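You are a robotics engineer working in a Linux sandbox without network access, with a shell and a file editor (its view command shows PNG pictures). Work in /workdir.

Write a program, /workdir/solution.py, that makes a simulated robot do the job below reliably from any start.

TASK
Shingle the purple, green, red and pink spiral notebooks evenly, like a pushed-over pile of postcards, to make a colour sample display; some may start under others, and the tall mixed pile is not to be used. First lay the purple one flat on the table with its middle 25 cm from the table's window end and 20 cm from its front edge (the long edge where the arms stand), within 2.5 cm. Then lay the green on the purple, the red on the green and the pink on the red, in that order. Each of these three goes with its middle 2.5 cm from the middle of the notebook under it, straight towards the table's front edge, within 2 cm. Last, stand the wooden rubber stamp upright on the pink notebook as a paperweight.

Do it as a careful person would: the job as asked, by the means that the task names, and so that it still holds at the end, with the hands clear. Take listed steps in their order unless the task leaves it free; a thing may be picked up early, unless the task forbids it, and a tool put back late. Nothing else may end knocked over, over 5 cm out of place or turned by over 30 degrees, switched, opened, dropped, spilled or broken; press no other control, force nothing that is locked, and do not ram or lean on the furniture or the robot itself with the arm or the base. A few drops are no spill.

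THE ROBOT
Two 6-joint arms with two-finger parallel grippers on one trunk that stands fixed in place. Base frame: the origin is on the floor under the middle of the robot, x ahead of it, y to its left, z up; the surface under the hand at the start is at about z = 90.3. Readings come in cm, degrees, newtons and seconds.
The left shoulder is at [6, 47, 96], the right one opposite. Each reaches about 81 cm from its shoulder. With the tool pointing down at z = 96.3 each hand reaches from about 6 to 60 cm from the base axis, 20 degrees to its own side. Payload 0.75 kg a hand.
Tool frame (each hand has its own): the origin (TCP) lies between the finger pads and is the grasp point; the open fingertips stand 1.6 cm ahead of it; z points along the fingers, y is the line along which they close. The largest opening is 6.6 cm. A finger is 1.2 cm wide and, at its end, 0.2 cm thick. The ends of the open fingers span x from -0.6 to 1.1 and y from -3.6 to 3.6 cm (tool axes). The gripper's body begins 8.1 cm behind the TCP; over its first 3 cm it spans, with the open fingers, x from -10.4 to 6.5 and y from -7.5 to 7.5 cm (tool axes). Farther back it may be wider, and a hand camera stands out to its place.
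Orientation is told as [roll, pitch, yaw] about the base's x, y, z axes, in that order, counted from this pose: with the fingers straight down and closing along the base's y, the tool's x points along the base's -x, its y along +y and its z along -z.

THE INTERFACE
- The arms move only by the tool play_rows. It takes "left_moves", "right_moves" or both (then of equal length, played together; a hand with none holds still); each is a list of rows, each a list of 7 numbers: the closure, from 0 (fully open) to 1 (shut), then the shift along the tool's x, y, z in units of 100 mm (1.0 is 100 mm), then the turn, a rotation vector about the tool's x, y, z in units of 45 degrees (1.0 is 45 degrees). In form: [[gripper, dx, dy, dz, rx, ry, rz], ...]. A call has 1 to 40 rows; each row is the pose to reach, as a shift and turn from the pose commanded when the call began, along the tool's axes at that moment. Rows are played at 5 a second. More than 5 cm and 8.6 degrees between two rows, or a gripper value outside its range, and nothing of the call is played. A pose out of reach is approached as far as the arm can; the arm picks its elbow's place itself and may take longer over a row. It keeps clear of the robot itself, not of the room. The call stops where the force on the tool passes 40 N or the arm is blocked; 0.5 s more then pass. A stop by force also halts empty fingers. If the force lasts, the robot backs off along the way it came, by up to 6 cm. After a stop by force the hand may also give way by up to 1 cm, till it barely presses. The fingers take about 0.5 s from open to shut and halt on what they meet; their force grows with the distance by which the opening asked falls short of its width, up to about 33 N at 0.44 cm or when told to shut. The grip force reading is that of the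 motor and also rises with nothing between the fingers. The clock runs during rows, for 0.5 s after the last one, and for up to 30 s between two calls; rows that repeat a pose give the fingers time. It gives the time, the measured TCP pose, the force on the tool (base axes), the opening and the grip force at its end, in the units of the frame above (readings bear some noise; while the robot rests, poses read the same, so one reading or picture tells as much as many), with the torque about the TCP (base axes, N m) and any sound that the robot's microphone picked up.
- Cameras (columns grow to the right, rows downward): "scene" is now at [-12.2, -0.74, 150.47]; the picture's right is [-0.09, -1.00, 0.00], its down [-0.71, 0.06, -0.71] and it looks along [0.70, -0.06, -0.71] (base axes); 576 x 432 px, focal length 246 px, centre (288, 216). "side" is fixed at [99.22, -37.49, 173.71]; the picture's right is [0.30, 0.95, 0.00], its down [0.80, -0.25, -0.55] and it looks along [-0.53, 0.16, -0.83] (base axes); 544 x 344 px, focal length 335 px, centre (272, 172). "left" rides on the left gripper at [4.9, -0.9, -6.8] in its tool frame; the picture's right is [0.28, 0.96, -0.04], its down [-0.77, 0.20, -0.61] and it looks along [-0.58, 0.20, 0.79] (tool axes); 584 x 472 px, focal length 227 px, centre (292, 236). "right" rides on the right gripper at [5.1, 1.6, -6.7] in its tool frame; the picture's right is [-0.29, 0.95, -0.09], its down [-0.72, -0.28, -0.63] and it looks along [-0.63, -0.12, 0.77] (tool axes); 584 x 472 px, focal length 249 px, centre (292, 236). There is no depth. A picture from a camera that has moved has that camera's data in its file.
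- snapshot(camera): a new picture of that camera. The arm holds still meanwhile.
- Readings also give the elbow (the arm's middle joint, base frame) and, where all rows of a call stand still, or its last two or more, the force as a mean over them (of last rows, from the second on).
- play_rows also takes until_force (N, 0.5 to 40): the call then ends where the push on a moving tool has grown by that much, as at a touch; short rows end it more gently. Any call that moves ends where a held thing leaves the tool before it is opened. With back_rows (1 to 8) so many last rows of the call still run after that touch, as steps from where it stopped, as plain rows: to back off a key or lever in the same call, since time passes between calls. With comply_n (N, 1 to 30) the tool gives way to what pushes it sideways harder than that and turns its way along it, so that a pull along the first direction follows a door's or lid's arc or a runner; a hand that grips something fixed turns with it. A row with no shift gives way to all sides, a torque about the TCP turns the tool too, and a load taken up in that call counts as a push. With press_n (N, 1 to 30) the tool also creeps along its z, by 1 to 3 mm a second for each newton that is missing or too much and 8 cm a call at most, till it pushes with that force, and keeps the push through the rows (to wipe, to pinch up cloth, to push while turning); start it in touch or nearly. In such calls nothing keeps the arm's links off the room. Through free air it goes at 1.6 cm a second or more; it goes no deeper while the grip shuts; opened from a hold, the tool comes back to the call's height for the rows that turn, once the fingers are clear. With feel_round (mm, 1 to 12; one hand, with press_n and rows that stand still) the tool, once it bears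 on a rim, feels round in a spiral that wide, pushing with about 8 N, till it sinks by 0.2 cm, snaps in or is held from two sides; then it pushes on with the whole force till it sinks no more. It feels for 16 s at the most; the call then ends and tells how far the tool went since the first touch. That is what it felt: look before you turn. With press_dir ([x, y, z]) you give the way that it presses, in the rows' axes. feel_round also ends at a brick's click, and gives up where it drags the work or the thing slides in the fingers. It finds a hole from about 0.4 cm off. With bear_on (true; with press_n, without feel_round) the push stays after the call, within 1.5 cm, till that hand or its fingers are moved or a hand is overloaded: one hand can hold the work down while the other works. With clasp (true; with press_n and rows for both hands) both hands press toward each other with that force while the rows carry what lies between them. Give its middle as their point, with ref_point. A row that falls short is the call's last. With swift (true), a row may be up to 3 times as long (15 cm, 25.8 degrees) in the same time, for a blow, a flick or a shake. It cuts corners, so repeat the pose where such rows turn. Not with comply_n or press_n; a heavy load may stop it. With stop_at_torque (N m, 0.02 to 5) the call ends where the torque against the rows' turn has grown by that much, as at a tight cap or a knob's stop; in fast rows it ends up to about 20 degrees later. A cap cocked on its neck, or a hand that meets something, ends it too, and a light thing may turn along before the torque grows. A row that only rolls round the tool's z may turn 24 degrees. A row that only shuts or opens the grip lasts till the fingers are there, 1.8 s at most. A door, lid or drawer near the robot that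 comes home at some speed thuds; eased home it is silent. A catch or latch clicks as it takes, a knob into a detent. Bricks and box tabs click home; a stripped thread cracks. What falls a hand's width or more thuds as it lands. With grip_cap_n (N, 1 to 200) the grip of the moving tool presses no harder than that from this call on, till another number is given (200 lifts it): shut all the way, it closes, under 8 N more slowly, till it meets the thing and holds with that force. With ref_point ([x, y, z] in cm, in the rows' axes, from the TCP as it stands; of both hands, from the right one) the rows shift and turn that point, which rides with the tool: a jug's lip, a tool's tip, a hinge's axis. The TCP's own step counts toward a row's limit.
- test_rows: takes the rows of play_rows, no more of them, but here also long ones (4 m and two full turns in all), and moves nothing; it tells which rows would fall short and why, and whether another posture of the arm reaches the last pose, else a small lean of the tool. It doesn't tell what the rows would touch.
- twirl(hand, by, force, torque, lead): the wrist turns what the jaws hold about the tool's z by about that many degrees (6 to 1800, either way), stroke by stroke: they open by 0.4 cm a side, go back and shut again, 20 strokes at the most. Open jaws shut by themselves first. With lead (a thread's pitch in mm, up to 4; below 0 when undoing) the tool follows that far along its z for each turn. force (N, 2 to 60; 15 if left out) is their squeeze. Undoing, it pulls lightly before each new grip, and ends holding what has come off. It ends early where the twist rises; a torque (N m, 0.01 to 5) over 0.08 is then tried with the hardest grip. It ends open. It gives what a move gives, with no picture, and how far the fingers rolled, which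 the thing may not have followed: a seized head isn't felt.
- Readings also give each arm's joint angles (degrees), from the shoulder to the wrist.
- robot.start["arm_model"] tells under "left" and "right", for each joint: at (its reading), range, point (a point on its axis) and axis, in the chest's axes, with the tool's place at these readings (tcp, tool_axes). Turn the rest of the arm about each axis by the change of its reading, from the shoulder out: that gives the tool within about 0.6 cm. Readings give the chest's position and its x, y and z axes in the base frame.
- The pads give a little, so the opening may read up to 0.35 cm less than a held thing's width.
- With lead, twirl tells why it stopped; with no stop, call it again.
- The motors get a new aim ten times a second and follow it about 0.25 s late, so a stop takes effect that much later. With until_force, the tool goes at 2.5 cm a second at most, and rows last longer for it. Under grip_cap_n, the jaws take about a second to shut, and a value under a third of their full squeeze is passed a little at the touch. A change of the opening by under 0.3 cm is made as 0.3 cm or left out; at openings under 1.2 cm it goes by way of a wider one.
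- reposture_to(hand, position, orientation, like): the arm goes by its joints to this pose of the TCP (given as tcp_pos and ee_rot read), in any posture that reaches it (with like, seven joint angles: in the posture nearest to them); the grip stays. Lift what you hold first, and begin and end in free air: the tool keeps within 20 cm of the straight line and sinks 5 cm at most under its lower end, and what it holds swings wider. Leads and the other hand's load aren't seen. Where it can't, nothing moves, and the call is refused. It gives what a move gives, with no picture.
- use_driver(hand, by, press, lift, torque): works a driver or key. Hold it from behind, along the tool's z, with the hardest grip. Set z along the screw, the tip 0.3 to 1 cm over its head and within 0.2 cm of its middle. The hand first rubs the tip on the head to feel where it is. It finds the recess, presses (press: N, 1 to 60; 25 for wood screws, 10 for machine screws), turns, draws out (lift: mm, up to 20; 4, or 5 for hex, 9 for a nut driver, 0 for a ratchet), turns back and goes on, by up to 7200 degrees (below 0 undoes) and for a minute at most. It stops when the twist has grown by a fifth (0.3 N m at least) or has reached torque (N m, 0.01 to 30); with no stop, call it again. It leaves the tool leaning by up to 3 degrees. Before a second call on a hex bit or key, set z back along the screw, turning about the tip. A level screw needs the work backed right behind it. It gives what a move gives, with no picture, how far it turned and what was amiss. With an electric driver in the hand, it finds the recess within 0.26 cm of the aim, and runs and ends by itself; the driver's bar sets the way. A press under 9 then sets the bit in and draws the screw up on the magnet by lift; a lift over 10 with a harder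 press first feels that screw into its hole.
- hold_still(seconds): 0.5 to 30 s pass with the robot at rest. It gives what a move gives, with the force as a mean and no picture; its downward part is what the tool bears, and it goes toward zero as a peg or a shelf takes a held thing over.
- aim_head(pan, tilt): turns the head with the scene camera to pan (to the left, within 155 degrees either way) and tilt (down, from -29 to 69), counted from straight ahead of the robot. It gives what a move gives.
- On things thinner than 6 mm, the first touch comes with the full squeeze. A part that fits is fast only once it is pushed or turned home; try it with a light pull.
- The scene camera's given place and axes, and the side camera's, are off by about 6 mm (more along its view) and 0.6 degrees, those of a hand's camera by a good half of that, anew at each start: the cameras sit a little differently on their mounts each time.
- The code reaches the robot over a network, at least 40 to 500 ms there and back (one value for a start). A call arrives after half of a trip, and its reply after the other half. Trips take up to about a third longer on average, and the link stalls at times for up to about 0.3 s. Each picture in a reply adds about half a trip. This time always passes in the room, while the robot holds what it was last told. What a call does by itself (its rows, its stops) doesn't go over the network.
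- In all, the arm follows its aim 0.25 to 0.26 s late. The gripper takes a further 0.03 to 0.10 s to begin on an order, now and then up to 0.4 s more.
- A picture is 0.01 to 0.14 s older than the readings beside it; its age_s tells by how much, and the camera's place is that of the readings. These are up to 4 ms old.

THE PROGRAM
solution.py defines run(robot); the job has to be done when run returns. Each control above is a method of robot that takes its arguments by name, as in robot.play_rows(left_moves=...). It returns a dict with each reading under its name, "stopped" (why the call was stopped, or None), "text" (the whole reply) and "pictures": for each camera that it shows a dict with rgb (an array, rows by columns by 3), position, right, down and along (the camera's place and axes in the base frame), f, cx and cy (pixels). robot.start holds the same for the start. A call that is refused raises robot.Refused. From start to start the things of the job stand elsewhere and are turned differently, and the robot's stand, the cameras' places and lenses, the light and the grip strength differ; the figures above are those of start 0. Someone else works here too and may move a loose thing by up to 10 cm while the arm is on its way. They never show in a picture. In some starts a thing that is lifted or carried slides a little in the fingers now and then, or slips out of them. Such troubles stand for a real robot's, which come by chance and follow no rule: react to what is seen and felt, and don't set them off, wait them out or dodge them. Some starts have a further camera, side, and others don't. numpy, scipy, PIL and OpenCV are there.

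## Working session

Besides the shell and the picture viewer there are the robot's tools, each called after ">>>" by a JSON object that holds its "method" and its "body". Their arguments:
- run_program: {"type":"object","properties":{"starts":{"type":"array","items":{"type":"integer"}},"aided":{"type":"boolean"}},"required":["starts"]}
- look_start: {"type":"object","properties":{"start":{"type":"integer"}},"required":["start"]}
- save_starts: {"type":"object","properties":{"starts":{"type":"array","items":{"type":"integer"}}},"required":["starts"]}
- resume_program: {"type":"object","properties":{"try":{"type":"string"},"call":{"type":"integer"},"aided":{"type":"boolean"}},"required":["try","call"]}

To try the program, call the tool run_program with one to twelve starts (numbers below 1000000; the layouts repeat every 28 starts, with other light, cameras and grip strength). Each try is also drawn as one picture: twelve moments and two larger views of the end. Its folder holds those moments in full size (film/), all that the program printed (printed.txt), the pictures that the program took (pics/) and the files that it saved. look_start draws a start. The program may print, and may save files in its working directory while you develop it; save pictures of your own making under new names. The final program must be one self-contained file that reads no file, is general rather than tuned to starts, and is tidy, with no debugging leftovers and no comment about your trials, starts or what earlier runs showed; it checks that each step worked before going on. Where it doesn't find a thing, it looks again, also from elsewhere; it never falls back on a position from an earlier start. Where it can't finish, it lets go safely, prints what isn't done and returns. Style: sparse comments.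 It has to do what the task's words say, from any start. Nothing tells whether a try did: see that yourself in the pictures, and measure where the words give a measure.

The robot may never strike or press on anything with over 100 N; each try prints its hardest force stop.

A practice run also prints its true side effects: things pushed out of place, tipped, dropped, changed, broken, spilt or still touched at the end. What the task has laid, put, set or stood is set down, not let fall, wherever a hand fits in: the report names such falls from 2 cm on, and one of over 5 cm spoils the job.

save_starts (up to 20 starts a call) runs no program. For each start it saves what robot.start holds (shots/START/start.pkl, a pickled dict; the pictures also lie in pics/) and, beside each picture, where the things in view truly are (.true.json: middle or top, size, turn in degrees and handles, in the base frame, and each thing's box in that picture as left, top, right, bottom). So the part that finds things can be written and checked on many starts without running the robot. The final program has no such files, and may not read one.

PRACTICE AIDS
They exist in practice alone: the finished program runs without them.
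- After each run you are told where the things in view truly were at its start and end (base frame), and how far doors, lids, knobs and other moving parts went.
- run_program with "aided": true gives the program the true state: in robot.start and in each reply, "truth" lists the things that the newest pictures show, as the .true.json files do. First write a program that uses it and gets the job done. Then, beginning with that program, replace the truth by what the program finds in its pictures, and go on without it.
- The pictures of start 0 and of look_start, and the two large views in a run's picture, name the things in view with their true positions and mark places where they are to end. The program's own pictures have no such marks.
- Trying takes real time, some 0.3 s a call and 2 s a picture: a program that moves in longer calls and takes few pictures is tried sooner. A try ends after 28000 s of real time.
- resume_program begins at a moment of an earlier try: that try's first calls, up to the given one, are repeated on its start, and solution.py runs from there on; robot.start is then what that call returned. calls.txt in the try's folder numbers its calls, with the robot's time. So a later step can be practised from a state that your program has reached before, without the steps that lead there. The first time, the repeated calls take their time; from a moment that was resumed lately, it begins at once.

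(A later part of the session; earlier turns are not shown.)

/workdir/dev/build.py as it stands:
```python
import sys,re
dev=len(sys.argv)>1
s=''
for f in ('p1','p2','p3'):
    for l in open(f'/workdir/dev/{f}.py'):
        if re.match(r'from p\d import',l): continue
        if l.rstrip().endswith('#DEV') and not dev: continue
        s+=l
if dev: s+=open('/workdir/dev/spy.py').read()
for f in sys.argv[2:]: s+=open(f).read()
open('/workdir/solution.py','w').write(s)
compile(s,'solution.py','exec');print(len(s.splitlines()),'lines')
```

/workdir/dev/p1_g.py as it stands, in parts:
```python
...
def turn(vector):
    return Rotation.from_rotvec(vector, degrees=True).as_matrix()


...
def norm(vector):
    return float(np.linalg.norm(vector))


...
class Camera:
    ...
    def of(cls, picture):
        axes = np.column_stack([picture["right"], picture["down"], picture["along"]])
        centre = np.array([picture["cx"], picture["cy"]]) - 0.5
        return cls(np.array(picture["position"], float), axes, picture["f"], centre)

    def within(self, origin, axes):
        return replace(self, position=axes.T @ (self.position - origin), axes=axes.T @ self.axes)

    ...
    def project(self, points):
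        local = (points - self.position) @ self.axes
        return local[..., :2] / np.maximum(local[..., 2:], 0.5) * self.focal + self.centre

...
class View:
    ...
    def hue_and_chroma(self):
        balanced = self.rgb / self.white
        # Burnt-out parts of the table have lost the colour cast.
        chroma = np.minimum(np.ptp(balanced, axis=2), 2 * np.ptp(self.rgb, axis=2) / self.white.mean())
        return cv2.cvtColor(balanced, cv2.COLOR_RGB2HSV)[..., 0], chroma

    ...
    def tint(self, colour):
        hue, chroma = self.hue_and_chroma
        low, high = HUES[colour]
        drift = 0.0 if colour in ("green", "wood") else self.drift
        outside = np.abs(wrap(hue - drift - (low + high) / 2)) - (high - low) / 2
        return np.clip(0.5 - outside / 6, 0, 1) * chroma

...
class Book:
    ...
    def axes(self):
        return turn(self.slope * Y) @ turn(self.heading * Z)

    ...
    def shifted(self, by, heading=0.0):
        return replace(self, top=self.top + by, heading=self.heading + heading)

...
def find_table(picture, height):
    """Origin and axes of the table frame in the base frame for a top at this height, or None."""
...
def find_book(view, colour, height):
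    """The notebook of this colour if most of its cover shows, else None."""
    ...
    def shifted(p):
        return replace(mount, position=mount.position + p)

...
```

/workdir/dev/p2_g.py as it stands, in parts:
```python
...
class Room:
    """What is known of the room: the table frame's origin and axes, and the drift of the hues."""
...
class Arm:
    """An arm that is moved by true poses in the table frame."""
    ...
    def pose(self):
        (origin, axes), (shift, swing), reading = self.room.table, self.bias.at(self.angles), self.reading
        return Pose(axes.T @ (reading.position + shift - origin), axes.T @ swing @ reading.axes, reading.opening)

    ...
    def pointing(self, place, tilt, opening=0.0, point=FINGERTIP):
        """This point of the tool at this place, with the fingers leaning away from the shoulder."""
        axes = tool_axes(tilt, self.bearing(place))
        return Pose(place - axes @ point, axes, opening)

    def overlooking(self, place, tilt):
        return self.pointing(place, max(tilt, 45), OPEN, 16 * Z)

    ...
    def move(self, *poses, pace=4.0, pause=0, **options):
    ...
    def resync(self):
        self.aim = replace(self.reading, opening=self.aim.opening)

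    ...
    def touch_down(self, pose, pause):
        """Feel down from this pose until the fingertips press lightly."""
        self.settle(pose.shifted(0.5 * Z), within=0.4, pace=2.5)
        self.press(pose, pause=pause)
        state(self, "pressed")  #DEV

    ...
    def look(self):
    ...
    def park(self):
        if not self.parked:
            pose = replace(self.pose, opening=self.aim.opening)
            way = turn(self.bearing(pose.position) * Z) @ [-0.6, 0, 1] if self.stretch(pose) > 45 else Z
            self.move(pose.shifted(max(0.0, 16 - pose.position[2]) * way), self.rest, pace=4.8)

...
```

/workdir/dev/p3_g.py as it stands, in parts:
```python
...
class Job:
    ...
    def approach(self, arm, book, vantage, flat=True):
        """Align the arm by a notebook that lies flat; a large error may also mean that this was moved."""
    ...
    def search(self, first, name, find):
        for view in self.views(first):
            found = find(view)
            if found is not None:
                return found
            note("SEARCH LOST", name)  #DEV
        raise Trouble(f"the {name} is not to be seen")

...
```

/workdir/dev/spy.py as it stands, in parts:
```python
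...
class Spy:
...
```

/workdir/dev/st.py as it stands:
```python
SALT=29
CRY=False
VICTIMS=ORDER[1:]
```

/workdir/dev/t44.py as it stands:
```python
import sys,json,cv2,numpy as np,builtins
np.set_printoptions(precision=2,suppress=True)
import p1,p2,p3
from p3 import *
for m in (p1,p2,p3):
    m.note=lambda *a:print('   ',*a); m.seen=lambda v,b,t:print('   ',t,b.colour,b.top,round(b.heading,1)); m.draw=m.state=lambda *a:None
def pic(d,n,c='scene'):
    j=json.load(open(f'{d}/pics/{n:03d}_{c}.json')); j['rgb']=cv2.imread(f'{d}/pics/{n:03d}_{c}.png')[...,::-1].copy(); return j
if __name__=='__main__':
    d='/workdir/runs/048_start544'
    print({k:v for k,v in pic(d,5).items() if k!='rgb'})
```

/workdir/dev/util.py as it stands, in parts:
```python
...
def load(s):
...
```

```bash
cd /workdir/dev; cat > t46.py <<'E'
from t44 import *
d='/workdir/runs/048_start544'
j=Job.__new__(Job); j.room=Room(); j.room.table=find_table(pic(d,5),90); j.room.drift=3.4
v=j.look(pic(d,229)); print(v.white)
t=v.tint('red')
for p in ([3.2,-15.8,2.4],[8,-18,0],[30,-15,0],[19.8,-25.2,2.4]):
    u=v.camera.project(np.array(p)).round().astype(int); print(p,u,v.rgb[u[1],u[0]],t[u[1],u[0]],v.hue_and_chroma[0][u[1],u[0]])
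a=v.rgb[...,::-1].astype(np.uint8)[130:300,200:420]; b=cv2.applyColorMap((t*1000).clip(0,255).astype(np.uint8),cv2.COLORMAP_JET)[130:300,200:420]
cv2.imwrite('/tmp/a.png',cv2.resize(np.hstack([a,b]),None,fx=2.6,fy=2.6,interpolation=cv2.INTER_NEAREST))
E
python3 t46.py
```

```text
[195.3  221.13 224.6 ]
[3.2, -15.8, 2.4] [282 241] [221.1  232.07 231.9 ] 0.09962928 10.216811
[8, -18, 0] [289 232] [222.29 234.76 234.99] 0.091944575 10.046442
[30, -15, 0] [274 181] [197.92 226.58 227.13] 0.0 110.236275
[19.8, -25.2, 2.4] [309 195] [212.74  86.86  99.02] 0.69651204 355.86163
```

View /tmp/a.png

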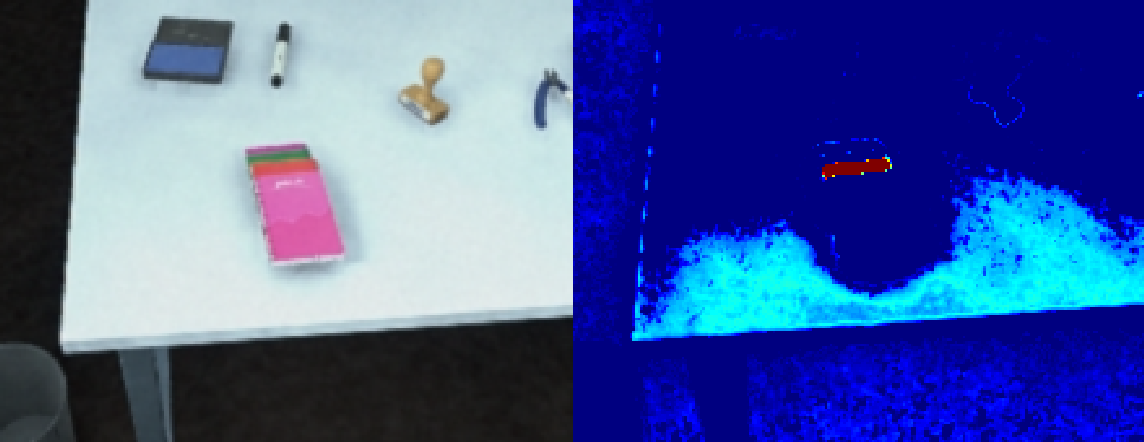

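```bash
cd /workdir/dev; python3 build.py dev; cat lg.sh
```

```text
1402 lines
#!/bin/bash
# lg.sh rundir-prefix [from] [to] [extra regex]
for d in /workdir/runs/$1*; do echo "== $(basename $d)"; grep -E "truth|PART|SWUNG|TROUBLE|LOST|SOUND|STOPPED|TWIST${4:+|$4}" $d/notes.txt | awk -v f=${2:-0} -v t=${3:-9999} '$1>=f && $1<=t' | tr -s ' ' | sed -E 's/^([0-9]+) [0-9]+s (truth )?/\1 /; s/\[ /[/g; s/ \]/]/g; s/ t0//g; s/ F \[.*\] open/ o/; s/ \[[01]\.[0-9]* [01]\.[0-9]* [01]\.[0-9]* [01]\.[0-9 .]*\] err.*//; s/([0-9]\.[0-9])[0-9]/\1/g; s/PART (.)[a-z]* \[[^]]*\] [^ ]*/PART\1/; s/SWUNG (.).* o/SWUNG\1 /' | cut -c1-130 | paste -sd'|'; done
```

>>> {"method": "run_program", "body": {"starts": [553,545], "aided": true}}

```text
start 553: the program ran to its end; ended at 342 s after 234 calls; force stops 0; side effects: none; picture: runs/049_start553/film.png
truly, at the start (base frame, cm): spiral notebook middle [31.7, -15.9, 90.4], turned -86.0 degrees; packing table window end top [46.7, -1.5, 89.3], turned -86.0 degrees; spiral notebook middle [33.2, -15.8, 89.6], turned -86.0 degrees; spiral notebook middle [29.7, 11.0, 90.4], turned -86.0 degrees; spiral notebook middle [31.1, 11.5, 89.6], turned -86.0 degrees; rubber stamp middle [52.2, 2.5, 93.2], turned 131.0 degrees; notebook cover middle [29.7, 11.2, 90.8], turned to -0.0 degrees (shut 0.0, open 185.0); notebook cover middle [31.2, 11.3, 90.0], turned to -0.0 degrees (shut 0.0, open 185.0); notebook cover middle [31.7, -15.7, 90.8], turned to -0.0 degrees (shut 0.0, open 185.0); notebook cover middle [33.2, -15.6, 90.0], turned to -0.0 degrees (shut 0.0, open 185.0); wire nippers middle [55.7, -32.2, 89.8], turned -73.0 degrees; tape end middle [33.6, -49.1, 99.8], its own corners [[29.1, -48.2, 98.1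], [29.3, -50.6, 98.1], [37.9, -50.0, 101.8], [37.8, -47.6, 101.8]], 100% lying open; tape reel middle [38.9, -48.7, 96.6], turned to 0.1 degrees (shut 0.0, open 360.0); tape dispenser middle [36.9, -48.9, 93.9], turned -86.0 degrees; nipper handle middle [55.5, -36.3, 89.8], turned to -0.0 degrees (shut 0.0, open 16.0)
truly, at the end (base frame, cm): spiral notebook middle [39.1, -2.5, 89.6], turned -81.0 degrees; packing table window end top [46.7, -1.5, 89.3], turned -86.0 degrees; spiral notebook middle [36.9, -2.8, 90.4], turned -82.0 degrees; spiral notebook middle [20.2, 11.2, 90.1], turned -85.0 degrees; spiral notebook middle [27.8, 12.7, 89.6], turned -83.0 degrees; rubber stamp middle [52.2, 2.5, 93.2], turned 131.0 degrees; tape end middle [33.6, -49.1, 99.8], its own corners [[29.1, -48.2, 98.1], [29.3, -50.6, 98.1], [37.9, -50.0, 101.8], [37.8, -47.6, 101.8]], 100% lying open; tape reel middle [38.9, -48.7, 96.6], turned to 0.1 degrees (shut 0.0, open 360.0); tape dispenser middle [36.9, -48.9, 93.9], turned -86.0 degrees; nipper handle middle [55.5, -36.3, 89.8], turned to -0.0 degrees (shut 0.0, open 16.0); wire nippers middle [55.7, -32.2, 89.8], turned -73.0 degrees; notebook cover middle [27.8, 12.6, 90.0], turned to -0.0 degrees (shut 0.0, open 185.0); notebook cover middle [60.1, -50.0, 94.0], turned to -0.0 degrees (shut 0.0, open 185.0); spiral notebook middle [60.1, -49.8, 93.6], turned -79.0 degrees; notebook cover middle [60.0, -50.5, 93.2], turned to -0.0 degrees (shut 0.0, open 185.0); spiral notebook middle [60.0, -50.6, 92.8], turned -79.0 degrees
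truly, parts that move: notebook cover turns from 0 (shut) to 185 (open) degrees: -0 at the start, -0 to -0 on the way, -0 at the end; notebook cover turns from 0 (shut) to 185 (open) degrees: -0 at the start, -0 to -0 on the way, -0 at the end; notebook cover turns from 0 (shut) to 185 (open) degrees: -0 at the start, -0 to -0 on the way, -0 at the end; notebook cover turns from 0 (shut) to 185 (open) degrees: -0 at the start, -0 to -0 on the way, -0 at the end; tape reel turns from 0 (shut) to 360 (open) degrees: 0.1 at the start, 0.1 to 0.1 on the way, 0.1 at the end; nipper handle turns from 0 (shut) to 16 (open) degrees: -0 at the start, -0 to -0 on the way, -0 at the end; notebook cover turns from 0 (shut) to 185 (open) degrees: -0 at the start, -0 to -0 on the way, -0 at the end; notebook cover turns from 0 (shut) to 185 (open) degrees: -0 at the start, -0 to -0 on the way, -0 at the end
Setback: the left arm stopped: out of reach
Setback: the left arm stopped: out of reach
Setback: the left arm stopped: out of reach
Setback: the left arm stopped: out of reach
Setback: the left arm stopped: out of reach
Setback: the left arm stopped: out of reach
Setback: the left arm stopped: out of reach
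Setback: the left arm stopped: out of reach
Setback: the left arm stopped: out of reach
Setback: the left arm stopped: out of reach
Not done: laying the red notebook, laying the pink notebook, standing the stamp on top.

start 545: the program ran to its end; ended at 353 s after 250 calls; force stops 0; side effects: none; picture: runs/049_start545/film.png
truly, at the start (base frame, cm): spiral notebook middle [36.4, -23.8, 90.4], turned -94.0 degrees; packing table window end top [53.3, -11.8, 89.3], turned -94.0 degrees; spiral notebook middle [37.9, -23.9, 89.6], turned -94.0 degrees; spiral notebook middle [38.3, 3.1, 90.4], turned -94.0 degrees; spiral notebook middle [39.8, 3.4, 89.6], turned -94.0 degrees; rubber stamp middle [61.6, -30.1, 93.2], turned 45.0 degrees; notebook cover middle [38.3, 3.3, 90.8], turned to -0.0 degrees (shut 0.0, open 185.0); notebook cover middle [39.8, 3.2, 90.0], turned to -0.0 degrees (shut 0.0, open 185.0); notebook cover middle [36.4, -23.6, 90.8], turned to -0.0 degrees (shut 0.0, open 185.0); notebook cover middle [37.9, -23.8, 90.0], turned to -0.0 degrees (shut 0.0, open 185.0); tape reel middle [38.8, -57.3, 96.6], turned to 0.1 degrees (shut 0.0, open 360.0); tape dispenser middle [36.8, -57.2, 93.9], turned -94.0 degrees; wire nippers middle [59.5, -43.7, 89.8], turned -120.0 degrees; nipper handle middle [56.4, -46.4, 89.8], turned to -0.0 degrees (shut 0.0, open 16.0)
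truly, at the end (base frame, cm): spiral notebook middle [44.8, -11.4, 89.6], turned -92.0 degrees; packing table window end top [53.3, -11.8, 89.3], turned -94.0 degrees; spiral notebook middle [42.5, -11.5, 90.4], turned -94.0 degrees; spiral notebook middle [40.1, -11.3, 91.2], turned -93.0 degrees; spiral notebook middle [37.6, -10.8, 92.0], turned -93.0 degrees; rubber stamp middle [39.2, -11.6, 96.4], turned 75.0 degrees; tape end middle [33.4, -56.9, 99.8], its own corners [[29.1, -55.4, 98.1], [28.9, -57.8, 98.1], [37.6, -58.5, 101.8], [37.8, -56.1, 101.8]], 100% lying open; tape reel middle [38.8, -57.3, 96.6], turned to 0.1 degrees (shut 0.0, open 360.0); tape dispenser middle [36.8, -57.2, 93.9], turned -94.0 degrees; nipper handle middle [56.4, -46.4, 89.8], turned to -0.0 degrees (shut 0.0, open 16.0); wire nippers middle [59.5, -43.7, 89.8], turned -120.0 degrees; notebook cover middle [37.6, -11.0, 92.4], turned to -0.0 degrees (shut 0.0, open 185.0); notebook cover middle [40.1, -11.2, 91.6], turned to -0.0 degrees (shut 0.0, open 185.0); notebook cover middle [59.5, -61.7, 94.0], turned to -0.0 degrees (shut 0.0, open 185.0); spiral notebook middle [59.5, -61.5, 93.6], turned -88.0 degrees; notebook cover middle [59.3, -62.1, 93.2], turned to -0.0 degrees (shut 0.0, open 185.0)
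truly, parts that move: notebook cover turns from 0 (shut) to 185 (open) degrees: -0 at the start, -0 to -0 on the way, -0 at the end; notebook cover turns from 0 (shut) to 185 (open) degrees: -0 at the start, -0 to -0 on the way, -0 at the end; notebook cover turns from 0 (shut) to 185 (open) degrees: -0 at the start, -0 to -0 on the way, -0 at the end; notebook cover turns from 0 (shut) to 185 (open) degrees: -0 at the start, -0 to -0 on the way, -0 at the end; tape reel turns from 0 (shut) to 360 (open) degrees: 0.1 at the start, 0.1 to 0.1 on the way, 0.1 at the end; nipper handle turns from 0 (shut) to 16 (open) degrees: -0 at the start, -0 to -0 on the way, -0 at the end; notebook cover turns from 0 (shut) to 185 (open) degrees: -0 at the start, -0 to -0 on the way, -0 at the end; notebook cover turns from 0 (shut) to 185 (open) degrees: -0 at the start, -0 to -0 on the way, -0 at the end
Done.
```

```bash
cd /workdir; grep -n "" runs/049_start553/notes.txt | awk -F: '{print $2":"$3}' | sed 's/:$//' | awk '$1<8 || ($1>=135 && $1<=205)' | tr -s ' ' | cut -c1-210 | grep -v "locate green\|shares\|strip"
```

```text
0 0s true frame [16.92 21.36 89.3 ] 4.25
0 0s truth s[ 12. -38.2 1.1] y-0 t0 s[ 13.5 -38.3 0.3] y-0 t0 s[ 12. -11.3 1.1] y-0 t0 s[ 13.4 -10.9 0.3] y-0 t0 r[ 33.8 -21.4 3.9] y37 t0
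4 6s table [17.17 20.59 90. ] [0. 0. 4.2] drift 2.18
5 6s beneath {'purple': 'green', 'red'
5 6s locate purple [ 12. -37.69 1.6 ] -0.44 [1. 1. 1. 1. 1. 1. 1. 1.] err [0.03 0.56 0.1 ] -0.19
7 10s mount right [-0.24 -0.1 0.43] [1. 1. 1. 1. 1. 1.]
7 10s align right purple [ 0.88 -0.01 0.35 -3.3 -2.03 1.94] [1. 0.8 0.35 1. 1. 1. 1. 1. ] drift 0.0
7 10s table [17.49 20.81 89.35] [0. 0. 4.19]
137 178s truth s[ 9.7 -10.9 1.1] y-0 t0 s[ 11.2 -10.5 0.3] y-0 t0
137 178s locate red [ 9.8 -10.82 1.6 ] -0.01 [1. 1. 1. 1. 1. 1. 1. 1.] err [0.11 0.09 0.1 ] 0.24
137 178s miss green [-0.16 0.2 0. ] 4.02
137 178s patch [ 17.25 -12.13 0.8 ] 1.2
137 178s slide red [ 11.8 -10.82 1.6 ] [-2.4 0.01 0. ]
140 182s align left red [ 0.02 -0.11 -0.04 0.27 -0.19 0.35] [1. 1. 0.55 0.7 1. 1. 1. 0.9 ] drift 2.94
140 182s bias [ 0.82 -1.13 -0.04] [-1.88 0.73 -0.88] [ 60.8 -17.7 0. 112.7 -2.8 61. 3.3]
146 190s pressed left tip [ 11.79 -11.03 1.82] F [ 1.2 -3.2 7.3] open 0.0
147 190s track red [ 9.82 -10.77 1.6 ] 0.58 [0.65 1. 1. 0.45 1. 1. 1. 1. ] err [0.13 0.14 0.1 ] 0.83
148 191s dragged left tip [ 9.86 -11.16 1.28] F [ 9.7 -11.1 7.4] open 0.0
151 195s truth s[ 8. -10.8 1.1] y-0 t0 s[ 10.9 -10.1 0.3] y-0 t0
151 195s locate red [ 8.15 -10.62 1.6 ] -0.16 [1. 1. 1. 1. 1. 1. 1. 1.] err [0.15 0.15 0.1 ] 0.1
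151 195s miss green [-0.17 0.19 0. ] 3.93
151 195s patch [ 15.98 -11.53 0.8 ] 2.4
151 195s slide red [ 15.98 -11.53 0.8 ] [-5.55 0.02 0. ]
154 200s align left red [ 0.01 0.02 -0.08 0.17 -0.12 0.11] [1. 1. 0.5 0.65 1. 1. 1. 0.9 ] drift 2.56
154 200s bias [ 0.8 -1.11 -0.08] [-1.76 0.7 -0.82] [ 62.3 -19.7 0. 114.2 -2.5 61.2 2.3]
157 206s pressed left tip [ 16.23 -11.92 0.66] F [ 2. -2.6 6.9] open 0.0
158 206s track red [ 8.12 -10.61 1.6 ] -0.09 [0.4 1. 1. 1. 1. 1. 1. 1. ] err [0.12 0.17 0.1 ] 0.16
159 208s dragged left tip [ 11.09 -12.16 0.41] F [ 10.9 -11.3 9.9] open 0.0
162 212s truth s[ 2.5 -10.4 0.8] y1 t11 s[10.2 -9.4 0.3] y3 t0
162 212s locate red [ 2.63 -10.22 0.8 ] 2.99 [0. 1. 1. 1. 1. 1. 1. 1.] err [ 0.12 0.15 -0.4 ] 2.24
162 212s miss green [-0.18 0.19 0. ] 3.93
165 218s align left red [ 1.87 -0.52 2.3 -3.28 9.67 1.2 ] [1. 0.85 0.8 1. 1. 1. 0.9 1. ] drift 2.98
166 218s unmoved red [ 2.63 -10.22 0.8 ] 2.99 [1. 0.8 0. 0.8 1. 0. 0. 0. ] err [ 0.12 0.15 -0.4 ] 2.24
166 218s bias [ 2.33 -0.89 0.86] [-1.36 10.3 0.92] [112.7 16.9 0. 104.5 -55.3 100.7 42.1]
168 219s align left red [-0.15 0.23 0.33 -0.87 1.31 0.14] [1. 1. 0.7 1. 1. 1. 1. 1. ] drift 1.64
168 219s bias [ 2.13 -0.94 1.1 ] [-1.66 11.48 1.3 ] [116.1 21.7 0. 106.2 -57.2 103.9 47.4]
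169 221s TROUBLE the left arm stopped: out of reach
172 226s locate red [ 2.63 -10.22 0.8 ] 2.94 [0. 1. 1. 1. 1. 1. 1. 1.] err [ 0.12 0.15 -0.4 ] 2.2
172 226s miss green [-0.16 0.2 0. ] 3.89
175 232s align left red [-0.03 0.04 -0.03 -0.36 0.57 -0.01] [1. 0.9 0.65 1. 1. 1. 1. 1. ] drift 1.69
175 232s bias [ 2.08 -0.94 1.11] [-1.89 11.79 1.36] [115.8 23. 0. 105.9 -58. 104.5 45.8]
176 234s TROUBLE the left arm stopped: out of reach
179 239s locate red [ 2.64 -10.22 0.8 ] 2.85 [0.1 1. 1. 1. 1. 1. 1. 1. ] err [ 0.12 0.15 -0.4 ] 2.1
179 239s miss green [-0.16 0.2 0. ] 3.93
182 245s align left red [-0.02 0.01 0.02 0.06 0.19 -0.12] [1. 0.95 1. 1. 1. 1. 1. 1. ] drift 1.33
182 245s bias [ 2.05 -0.96 1.15] [-1.84 11.93 1.3 ] [116.1 23.6 0. 105.5 -58. 104.8 46. ]
183 246s TROUBLE the left arm stopped: out of reach
186 252s locate red [ 2.64 -10.22 0.8 ] 2.88 [0. 1. 1. 1. 1. 1. 1. 1.] err [ 0.13 0.15 -0.4 ] 2.13
186 252s miss green [-0.17 0.19 0. ] 4.02
189 258s align left red [ 0.01 0.07 -0.03 -0.22 0.16 -0.03] [1. 0.95 0.65 1. 1. 1. 1. 1. ] drift 1.67
189 258s bias [ 2.05 -0.9 1.12] [-2. 11.97 1.29] [115.6 23.6 0. 105.8 -58.3 104.8 46.1]
190 260s TROUBLE the left arm stopped: out of reach
193 265s locate red [ 2.66 -10.22 0.8 ] 2.82 [0.15 1. 1. 1. 1. 1. 1. 1. ] err [ 0.14 0.15 -0.4 ] 2.07
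193 265s miss green [-0.16 0.19 0. ] 4.14
196 271s align left red [ 0.03 -0.05 0.01 0.12 -0.02 -0.02] [1. 0.95 0.7 1. 1. 1. 1. 1. ] drift 1.29
196 271s bias [ 2.09 -0.93 1.13] [-1.92 11.98 1.28] [115.8 23.5 0. 105.7 -58.2 104.8 45.5]
197 273s TROUBLE the left arm stopped: out of reach
200 278s locate red [ 2.67 -10.22 0.8 ] 2.84 [0.3 1. 1. 1. 1. 1. 1. 1. ] err [ 0.15 0.15 -0.4 ] 2.1
200 278s miss green [-0.15 0.19 0. ] 3.99
203 284s align left red [ 0.03 0.01 0. -0.09 -0.04 -0.05] [1. 0.9 0.65 1. 1. 1. 1. 1. ] drift 1.57
203 284s bias [ 2.12 -0.92 1.13] [-1.96 11.96 1.24] [115.9 23.4 0. 105.7 -58.2 104.8 45.8]
204 286s TROUBLE the left arm stopped: out of reach
```

```bash
cd /workdir/dev; grep -E "mount|align left|bias" ../runs/049_start553/notes.txt | awk '$1<140' | tail -8 | tr -s ' ' | cut -c1-200; cat rp.py; cat > t47.py <<'E'
from t44 import *
from rp import *
import pickle
log=pickle.load(open('/workdir/runs/049_start553/log.pkl','rb'))
fr=(np.array([17.49,20.81,89.35]),turn(4.19*Z))
ims=[]
for n,tip in (147,[11.79,-11.03,1.82]),(158,[16.23,-11.92,0.66]):
    p=dict(log[n][2]['pictures']['scene']); im=cv2.imdecode(p['rgb'],1)[...,::-1].copy()
    cam=Camera.of(p).within(*fr); u=cam.project(np.array(tip)); k=6
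    x0,y0=int(u[0])-55,int(u[1])-60
    c=cv2.resize(im[y0:y0+110,x0:x0+100],None,fx=k,fy=k,interpolation=cv2.INTER_CUBIC)
    cv2.circle(c,tuple(((u-[x0,y0]+.5)*k).astype(int).tolist()),4,(0,255,0),-1); ims.append(c)
cv2.imwrite('/tmp/a.png',np.hstack(ims))
E
python3 t47.py
```

```text
62 81s bias [0.92 0.83 0.59] [-0.22 -2.32 3.75] [117.2 -3.4 0. 132.3 -54.8 90.7 45.6]
86 113s bias [ 1.45 -0.22 -0.25] [-2.46 -2.65 2.52] [ 59.6 -33.1 0. 126.4 -1.4 58.9 6.8]
97 130s bias [0.85 0.81 0.53] [-0.14 -2.33 3.92] [118.5 -5.1 0. 135.8 -54.4 89.2 46.6]
124 164s mount left [-0.86 0.12 1.36] [1. 1. 1. 0.92 1. 1. ]
124 164s align left red [ 0.93 -0.97 -0.07 -2.27 1.11 -1.29] [1. 1. 0.15 0.45 0.95 1. 0.4 0. ] drift 2.91
125 164s bias [ 0.99 -0.9 -0.07] [-2.31 0.89 -1.24] [ 56.3 -13.3 0. 108.9 0.1 59.1 -0.1]
128 166s align left red [-0.06 -0.08 0.08 0.21 -0.49 0.42] [1. 1. 0.55 0.7 0.95 1. 1. 1. ] drift 2.78
128 166s bias [ 0.84 -1.01 -0.04] [-2.05 0.79 -1.12] [ 58.7 -15.1 0. 110.2 -3.9 61.3 4.4]
import pickle,cv2,numpy as np
def getlog(r,s):
    log=pickle.load(open(f'/workdir/runs/{r:03d}_start{s}/log.pkl','rb'))
    return log
def pic(log,n):
    (c,p),=list(log[n][2]['pictures'].items())[:1]
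    return {**p,'rgb':cv2.imdecode(p['rgb'],1)}
```

View /tmp/a.png

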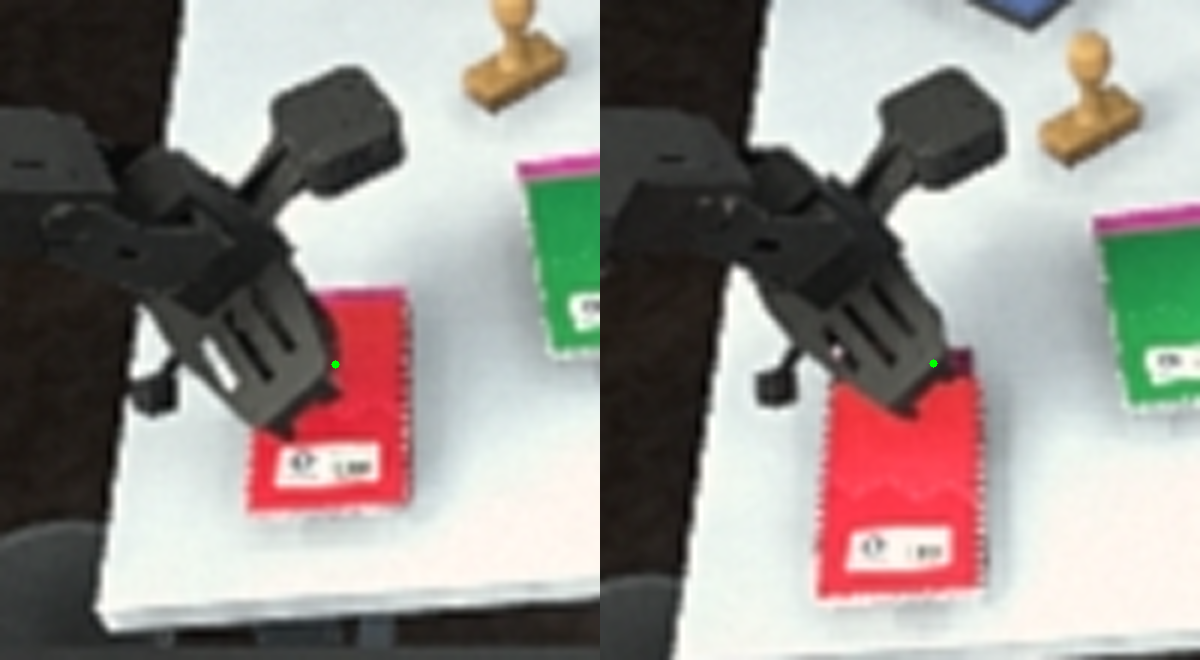

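```bash
cd /workdir/dev; cat sl.py; grep -h " mount " ../runs/0[2-4]*/notes.txt | tr -d '[]' | awk '{print $4, $5,$6,$7, sqrt($5*$5+$6*$6+$7*$7)}' | sort -k5 -n | uniq | awk '{a[NR]=$0} END{print NR; for(i=1;i<=NR;i+=int(NR/8))print a[i]; for(i=NR-7;i<=NR;i++)print a[i]}'
```

```text
import glob,re,sys,numpy as np
np.set_printoptions(precision=1,suppress=True)
V=lambda s:np.array(s.split(),float)
R=[]
for f in sorted(glob.glob('/workdir/runs/*/notes.txt')):
    if int(f.split('/')[3][:3])<int(sys.argv[1]): continue
    L=open(f).read().splitlines()
    if not any('truth' in l for l in L): continue
    for i,l in enumerate(L):
        g=re.search(r'^(\d+) .* slide (\w+) \[(.*?)\] \[(.*?)\]',l)
        if not g or 'PART' in L[i-1]: continue
        spot,way=V(g[3]),V(g[4]);z=top=None;dr=None;fr=0;zd=None
        for m in L[i+1:i+25]:
            n=int(m.split()[0])
            if 'TROUBLE' in m and dr is None: break
            if ' pressed ' in m and z is None: z=V(re.search(r'tip \[(.*?)\]',m)[1])[2]-spot[2];arm=m.split()[3][0]
            if ' track ' in m and top is None: top=V(re.search(r'\[(.*?)\]',m)[1])
            if ' dragged ' in m and dr is None: dr=n;zd=V(re.search(r'tip \[(.*?)\]',m)[1])[2]-spot[2]
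            if dr and n>dr+4: break
            if dr and 'truth' in m:
                c=[V(t) for t in re.findall(r's\[(.*?)\]',m)]
                if c:
                    b=min(c,key=lambda p:np.linalg.norm((p+[0,0,.4]-top-way)*[1,1,6]));fr=(b-top)[:2]@way[:2]/(way@way)
                break
        if dr: R.append((f.split('/')[3],int(g[1]),arm,spot,way,z,zd,fr))
for name,sel in (('toward',lambda w:w[0]<-.5*np.linalg.norm(w)),('away',lambda w:w[0]>.5*np.linalg.norm(w)),('side',lambda w:abs(w[0])<=.5*np.linalg.norm(w))):
    S=[r for r in R if sel(r[4]) and np.linalg.norm(r[4])>2.2]
    print(name,len(S),'bad',sum(r[-1]<.4 for r in S),'z pct',np.percentile([r[5] for r in S],[5,50,95]))
    for r in S:
        if r[-1]<.4 or name=='away': print('  ',*r[:5],'z %.1f zd %.1f fr %.2f'%r[5:])
98
left 0. -0. -0. 0
right 0.11 0.02 -0.14 0.179165
right 0.05 0. -0.25 0.254951
left 0.07 -0.2 0.3 0.367287
right -0.13 -0.27 0.33 0.445758
right 0.17 0.05 -0.46 0.49295
right -0.08 -0.47 0.29 0.558032
right -0.48 -0.56 0.18 0.75921
left -0.86 0.12 1.36 1.61357
left -0.45 0.16 0.71 0.855687
left -0.45 -0.16 0.72 0.864002
right -0.67 0.1 0.56 0.87892
right -0.67 -0.12 0.62 0.920706
left 0.24 0.21 -0.87 0.926607
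left 0.94 -0.2 -1.26 1.58468
left -0.86 0.12 1.36 1.61357
left 0.94 -0.25 -1.37 1.68018
```

```bash
cd /workdir/dev; cat > pp.py <<'E'
# strokes on piles: how far upper and lower went
import glob,re,sys,numpy as np
np.set_printoptions(precision=1,suppress=True)
V=lambda s:np.array(s.split(),float)
R=[]
for f in sorted(glob.glob('/workdir/runs/*/notes.txt')):
    if int(f.split('/')[3][:3])<int(sys.argv[1]): continue
    L=open(f).read().splitlines(); T=[]
    for i,l in enumerate(L):
        if 'truth' in l: T+= [V(t) for t in re.findall(r's\[(.*?)\]',l)]
        g=re.search(r'^(\d+) .* slide (\w+) \[(.*?)\] \[(.*?)\]',l)
        if not g or ' patch ' not in L[i-1] or not T: continue
        w=float(L[i-1].split()[-1]); spot,way=V(g[3]),V(g[4]); z=dr=top=None; new=[]
        for m in L[i+1:i+25]:
            n=int(m.split()[0])
            if 'TROUBLE' in m and dr is None: break
            if ' pressed ' in m and z is None: z=V(re.search(r'tip \[(.*?)\]',m)[1])-spot;arm=m.split()[3][0]
            if ' track ' in m and top is None: top=V(re.search(r'\[(.*?)\]',m)[1])
            if ' dragged ' in m and dr is None: dr=n;zd=V(re.search(r'tip \[(.*?)\]',m)[1])-spot
            if dr and n>dr+4: break
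            if dr and 'truth' in m: new=[V(t) for t in re.findall(r's\[(.*?)\]',m)];break
        if not dr: continue
        try:
            up=[t for t in T if t[2]>.9 and np.linalg.norm((t-top)[:2])<1][-1]; lo=[t for t in T if t[2]<.6 and np.linalg.norm((t-top)[:2])<6.5][-1]
        except IndexError: continue
        u2=([t for t in new if t[2]>.6] or [up])[0]; l2=([t for t in new if t[2]<.6] or [lo])[0]
        R.append((f.split('/')[3],int(g[1]),arm,w>2.0,w,way,(u2-up)[:2],(l2-lo)[:2],(lo-up)[0],spot[0]-up[0]-6.2,z,zd[2]))
for arm in 'lr':
  for patch in (False,True):
    S=[r for r in R if r[2]==arm and r[3]==patch and np.linalg.norm(r[5])>1]
    fl=np.array([r[7]@r[5][:2]/(r[5]@r[5]) for r in S]); fu=np.array([r[6]@r[5][:2]/(r[5]@r[5]) for r in S])
    print(arm,'patch' if patch else 'top',len(S),'lower',np.percentile(fl,[0,10,25,50,75,100]) if S else '','upper',np.percentile(fu,[0,10,50,100]) if S else '')
    if patch:
        for r,a in zip(S,fl):
            if a<.8 or arm=='l' or len(sys.argv)>2: print('  ',r[0],r[1],'w%.1f'%r[4],r[5][:2],'up',r[6],'lo',r[7],'step %.1f gap %.1f'%r[8:10],'tip',r[10],'zd %.1f'%r[11])
E
python3 pp.py 18
```

```text
l top 21 lower [0.  0.1 0.1 0.9 1.  1.2] upper [0.4 0.7 1.  1.1]
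l patch 3 lower [0.1 0.3 0.5 0.9 0.9 1. ] upper [0.9 0.9 0.9 1. ]
   036_start511 33 w3.6 [-5.4  0.1] up [-4.9  0.2] lo [-4.9  0.2] step 4.9 gap 2.6 tip [ 0.2 -0.1 -0.1] zd -0.1
   036_start511 130 w3.6 [-6.2  0.1] up [-5.9  0.2] lo [-6.1  0.1] step 4.3 gap 2.2 tip [ 0.4 -0.1 -0.1] zd -0.1
   049_start553 151 w2.4 [-5.5  0. ] up [-5.5  0.4] lo [-0.7  0.7] step 2.9 gap 1.8 tip [ 0.2 -0.4 -0.1] zd -0.4
r top 243 lower [0.  0.2 0.8 0.9 1.  3.1] upper [0.2 0.8 0.9 1.3]
r patch 26 lower [0.3 0.6 0.8 0.9 1.  1.3] upper [0.2 0.4 0.9 1.7]
   035_start523 375 w3.4 [ -3.3 -18.1] up [ -4.2 -15.1] lo [ 11.5 -13.7] step 4.0 gap 2.2 tip [ 0.3  0.4 -0.1] zd -0.1
   035_start523 397 w3.2 [ 0.1 -3.3] up [ 0.3 -1.5] lo [ 0.2 -2.1] step 4.9 gap 3.3 tip [0.5 0.3 0.2] zd -0.3
   035_start523 408 w3.2 [-0.1 -2. ] up [ 0.  -0.7] lo [ 0.1 -1. ] step 4.8 gap 1.8 tip [0.4 0.2 0.1] zd -0.3
   035_start523 420 w3.2 [-0.2 -1.3] up [ 0.1 -0.6] lo [-0.1 -1. ] step 4.9 gap 1.1 tip [ 0.1 -0.  -0.4] zd -0.4
   035_start523 430 w3.3 [-0.2 -1.3] up [-0.1 -0.2] lo [-0.1 -0.4] step 4.7 gap 2.6 tip [0.7 0.3 0.1] zd -0.4
   046_start521 286 w2.7 [-1.4  1.6] up [-1.1  0.8] lo [-1.2  1. ] step 3.2 gap 2.1 tip [ 0.5  0.6 -0.1] zd -0.1
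```

```bash
cd /workdir; cat > solution.py <<'E'
def run(robot):
    for c in ("left","side"):
        try: robot.snapshot(camera=c)
        except Exception as e: print(e)
E
sed -n 155,161p runs/049_start553/calls.txt
```

```text
155 202.8 s play_rows
156 203.6 s play_rows
157 206.0 s play_rows
158 206.1 s snapshot
159 208.0 s play_rows
160 209.3 s play_rows
161 212.1 s play_rows
```

>>> {"method": "resume_program", "body": {"try": "049_start553", "call": 158}}

```text
start 553: the program ran to its end; ended at 206 s after 2 calls; force stops 0; side effects: none; picture: runs/050_start553/film.png
truly, at the start (base frame, cm): spiral notebook middle [31.7, -15.9, 90.4], turned -86.0 degrees; packing table window end top [46.7, -1.5, 89.3], turned -86.0 degrees; spiral notebook middle [33.2, -15.8, 89.6], turned -86.0 degrees; spiral notebook middle [29.7, 11.0, 90.4], turned -86.0 degrees; spiral notebook middle [31.1, 11.5, 89.6], turned -86.0 degrees; rubber stamp middle [52.2, 2.5, 93.2], turned 131.0 degrees; notebook cover middle [29.7, 11.2, 90.8], turned to -0.0 degrees (shut 0.0, open 185.0); notebook cover middle [31.2, 11.3, 90.0], turned to -0.0 degrees (shut 0.0, open 185.0); notebook cover middle [31.7, -15.7, 90.8], turned to -0.0 degrees (shut 0.0, open 185.0); notebook cover middle [33.2, -15.6, 90.0], turned to -0.0 degrees (shut 0.0, open 185.0); wire nippers middle [55.7, -32.2, 89.8], turned -73.0 degrees; tape end middle [33.6, -49.1, 99.8], its own corners [[29.1, -48.2, 98.1], [29.3, -50.6, 98.1], [37.9, -50.0, 101.8], [37.8, -47.6, 101.8]], 100% lying open; tape reel middle [38.9, -48.7, 96.6], turned to 0.1 degrees (shut 0.0, open 360.0); tape dispenser middle [36.9, -48.9, 93.9], turned -86.0 degrees; nipper handle middle [55.5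, -36.3, 89.8], turned to -0.0 degrees (shut 0.0, open 16.0)
truly, at the end (base frame, cm): spiral notebook middle [39.1, -2.5, 89.6], turned -81.0 degrees; packing table window end top [46.7, -1.5, 89.3], turned -86.0 degrees; spiral notebook middle [36.9, -2.8, 90.4], turned -82.0 degrees; spiral notebook middle [25.7, 11.2, 90.4], turned -86.0 degrees; spiral notebook middle [28.5, 12.1, 89.6], turned -86.0 degrees; rubber stamp middle [52.2, 2.5, 93.2], turned 131.0 degrees; notebook cover middle [28.5, 11.9, 90.0], turned to -0.0 degrees (shut 0.0, open 185.0); notebook cover middle [25.7, 11.4, 90.8], turned to -0.0 degrees (shut 0.0, open 185.0); notebook cover middle [36.9, -2.6, 90.8], turned to -0.0 degrees (shut 0.0, open 185.0); notebook cover middle [39.1, -2.3, 90.0], turned to -0.0 degrees (shut 0.0, open 185.0); tape end middle [33.6, -49.1, 99.8], its own corners [[29.1, -48.2, 98.1], [29.3, -50.6, 98.1], [37.9, -50.0, 101.8], [37.8, -47.6, 101.8]], 100% lying open; tape reel middle [38.9, -48.7, 96.6], turned to 0.1 degrees (shut 0.0, open 360.0); tape dispenser middle [36.9, -48.9, 93.9], turned -86.0 degrees; nipper handle middle [55.5, -36.3, 89.8], turned to -0.0 degrees (shut 0.0, open 16.0); wire nippers middle [55.7, -32.2, 89.8], turned -73.0 degrees; ink pad middle [71.0, 6.8, 90.1], turned -126.0 degrees
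truly, parts that move: notebook cover turns from 0 (shut) to 185 (open) degrees: -0 at the start, -0 to -0 on the way, -0 at the end; notebook cover turns from 0 (shut) to 185 (open) degrees: -0 at the start, -0 to -0 on the way, -0 at the end; notebook cover turns from 0 (shut) to 185 (open) degrees: -0 at the start, -0 to -0 on the way, -0 at the end; notebook cover turns from 0 (shut) to 185 (open) degrees: -0 at the start, -0 to -0 on the way, -0 at the end; tape reel turns from 0 (shut) to 360 (open) degrees: 0.1 at the start, 0.1 to 0.1 on the way, 0.1 at the end; nipper handle turns from 0 (shut) to 16 (open) degrees: -0 at the start, -0 to -0 on the way, -0 at the end; notebook cover turns from 0 (shut) to 185 (open) degrees: -0 at the start, -0 to -0 on the way, -0 at the end; notebook cover turns from 0 (shut) to 185 (open) degrees: -0 at the start, -0 to -0 on the way, -0 at the end
```

```bash
cd /workdir; cp dev/final_48.py solution.py; ls runs/050_start553/pics | tail -6; python3 -c "
import cv2,glob,numpy as np
a=cv2.imread(sorted(glob.glob('runs/050_start553/pics/*_left.png'))[-1]); b=cv2.imread(sorted(glob.glob('runs/050_start553/pics/*_side.png'))[-1])
b=cv2.resize(b,(int(b.shape[1]*a.shape[0]/b.shape[0]),a.shape[0]))
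cv2.imwrite('/tmp/a.png',np.hstack([a,b]))"
```

```text
188_scene.json
188_scene.png
189_left.json
189_left.png
190_side.json
190_side.png
```

View /tmp/a.png

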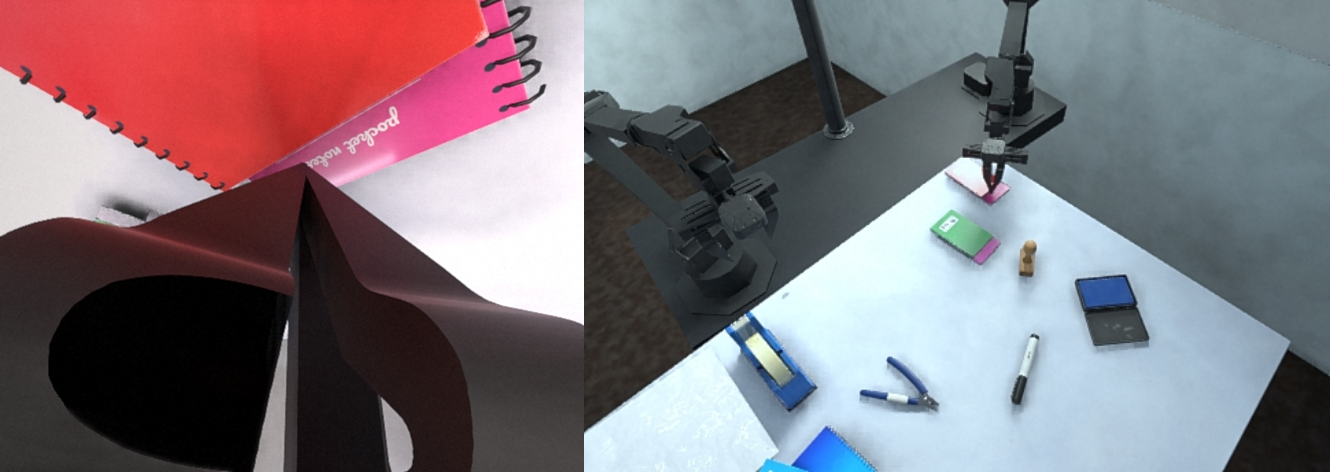

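```bash
cd /workdir/dev; cat res.py; echo ------; cat r526.py
```

```text
_spy_init = Spy.__init__
def spy_init(s, robot):
    _spy_init(s, robot)
    o = dict(robot.hold_still(seconds=0.5))
    o["pictures"] = {c: robot.snapshot(camera=c)["pictures"][c] for c in ("left", "right")}
    o.setdefault("arm_model", {'left': {'at': [61.14, 22.77, 0.0, 56.41, 0.0, 101.74, 61.07], 'range': [[-175.0, 175.0], [-104.0, 70.0], [0.0, 0.0], [2.0, 178.0], [-175.0, 175.0], [-105.0, 126.0], [-175.0, 175.0]], 'point': [[6.0, 47.0, -4.8], [6.0, 47.0, 0.0], [6.0, 47.0, 0.0], [14.25, 32.02, 25.36], [23.73, 14.81, 29.11], [28.48, 6.21, 30.99], [28.39, 6.36, 20.51]], 'axis': [[0.0, 0.0, -1.0], [0.8758, 0.4826, 0.0], [0.0, 0.0, 0.0], [0.8758, 0.4826, 0.0], [-0.474, 0.8603, -0.1877], [0.8758, 0.4826, 0.0], [0.0077, -0.0141, 0.9999]], 'slides': [False, False, False, False, False, False, False], 'tcp': [28.33, 6.49, 11.01], 'tool_axes': [[-1.0, 0.0004, 0.0069], [0.0005, 0.9999, 0.0141], [-0.0069, 0.0141, -0.9999]]}, 'right': {'at': [38.76, -0.01, 0.0, 87.75, 0.1, 92.92, 38.69], 'range': [[-175.0, 175.0], [-104.0, 70.0], [0.0, 0.0], [2.0, 178.0], [-175.0, 175.0], [-105.0, 126.0], [-175.0, 175.0]], 'point': [[6.0, -47.0, -4.81], [6.0, -47.0, 0.0], [6.0, -47.0, 0.0], [10.64, -43.27, 30.0], [26.22, -30.76, 30.79], [34.01, -24.51, 31.18], [33.91, -24.57, 20.71]], 'axis': [[0.0, 0.0, 1.0], [-0.6261, 0.7798, 0.0], [0.0, 0.0, 0.0], [-0.6261, 0.7798, 0.0], [0.7791, 0.6256, 0.0394], [-0.6261, 0.7797, 0.0018], [-0.01, -0.0058, -0.9999]], 'slides': [False, False, False, False, False, False, False], 'tcp': [33.82, -24.62, 11.21], 'tool_axes': [[-1.0, -0.0005, 0.0092], [-0.0006, 1.0, -0.0058], [-0.0092, -0.0058, -0.9999]]}})
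    o.setdefault("chest position", [0.02, -0.0, 96.01])
    s.start = o
Spy.__init__ = spy_init
------


MOST_STEPS = STEPS
_init = Job.__init__
def init(job, robot):
    _init(job, robot)
    y = 0.3; R = turn(y * Z)
    robot.frame = np.array([51.6, -7.2, 90.5]) + R @ [-28, 25, 0], R
    job.survey()
    job.beneath = {"green": "purple", "red": "pink"}
    job.level([job.locate(job.look(), "green")])
    job.carrier = arm = job.arms[1]
    arm.park()
    book = job.locate(job.look(), "green")
    job.approach(arm, book, arm.overlooking(book.top, 60))
    job.laid = [Book("purple", np.array([19.8, -25.0, .8]), 1., True)]
    job.stamp_home = job.locate_stamp(job.look(job.overview))
    job.missed = MISSED
Job.__init__ = init
```

```bash
cd /workdir/dev; cat > e8.py <<'E'


FORCE = [3]
def press(self, *poses, **options):
    down = self.aim.axes.T @ -Z
    self.move(*poses, press_n=FORCE[0], press_dir=down.tolist(), **options)
Arm.press = press

def run(robot):
    robot = Spy(robot)
    robot.frame = np.array([16.92, 21.36, 89.3]), turn(4.25 * Z)
    job = Job(robot)
    job.room.table = np.array([17.49, 20.81, 89.35]), turn(4.19 * Z); job.room.drift = 2.2
    arm = job.arms[0]
    arm.move(arm.pose.shifted(5 * Z, opening=0.0), pace=1.5); arm.park()
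    def pile():
        job.look()
        t = [t[1] for t in robot.now if t[0] == 's' and t[1][1] > -18]
        return sorted(t, key=lambda p: -p[2])
    book = find_book(job.look(), "red", 1.6)
    job.approach(arm, book, arm.overlooking(book.top, 65))
    for kind, n, d in PLAN:
        FORCE[0] = n
        up, lo = pile()
        spot = (up + [2, 0, .45]) if kind == 'top' else np.array([(up[0] + lo[0]) / 2 + 6.5, lo[1] - .5, .8])
        touch = arm.pointing(spot + .5 * Z, 65)
        arm.touch_down(touch, 8); a, fa = arm.pose.tip - spot, arm.reply['left_wrist_force']
        arm.press(touch.shifted(d * X), pace=1.0); b, fb = arm.pose.tip - spot, arm.reply['left_wrist_force']
        arm.move(touch.shifted(d * X + 3.5 * Z), pace=1.0); arm.resync()
        u2, l2 = pile()
        print(kind, n, d, 'up', (u2 - up)[:2].round(1), 'lo', (l2 - lo)[:2].round(1), 'tip', a.round(1), b.round(1), 'F', np.round(fa), np.round(fb))
E
echo "PLAN=[(k,n,d) for k in ('patch','top') for n in (10,6,3) for d in (2.5,-2)]" > st.py; python3 build.py dev st.py res.py e8.py
```

```text
1445 lines
```

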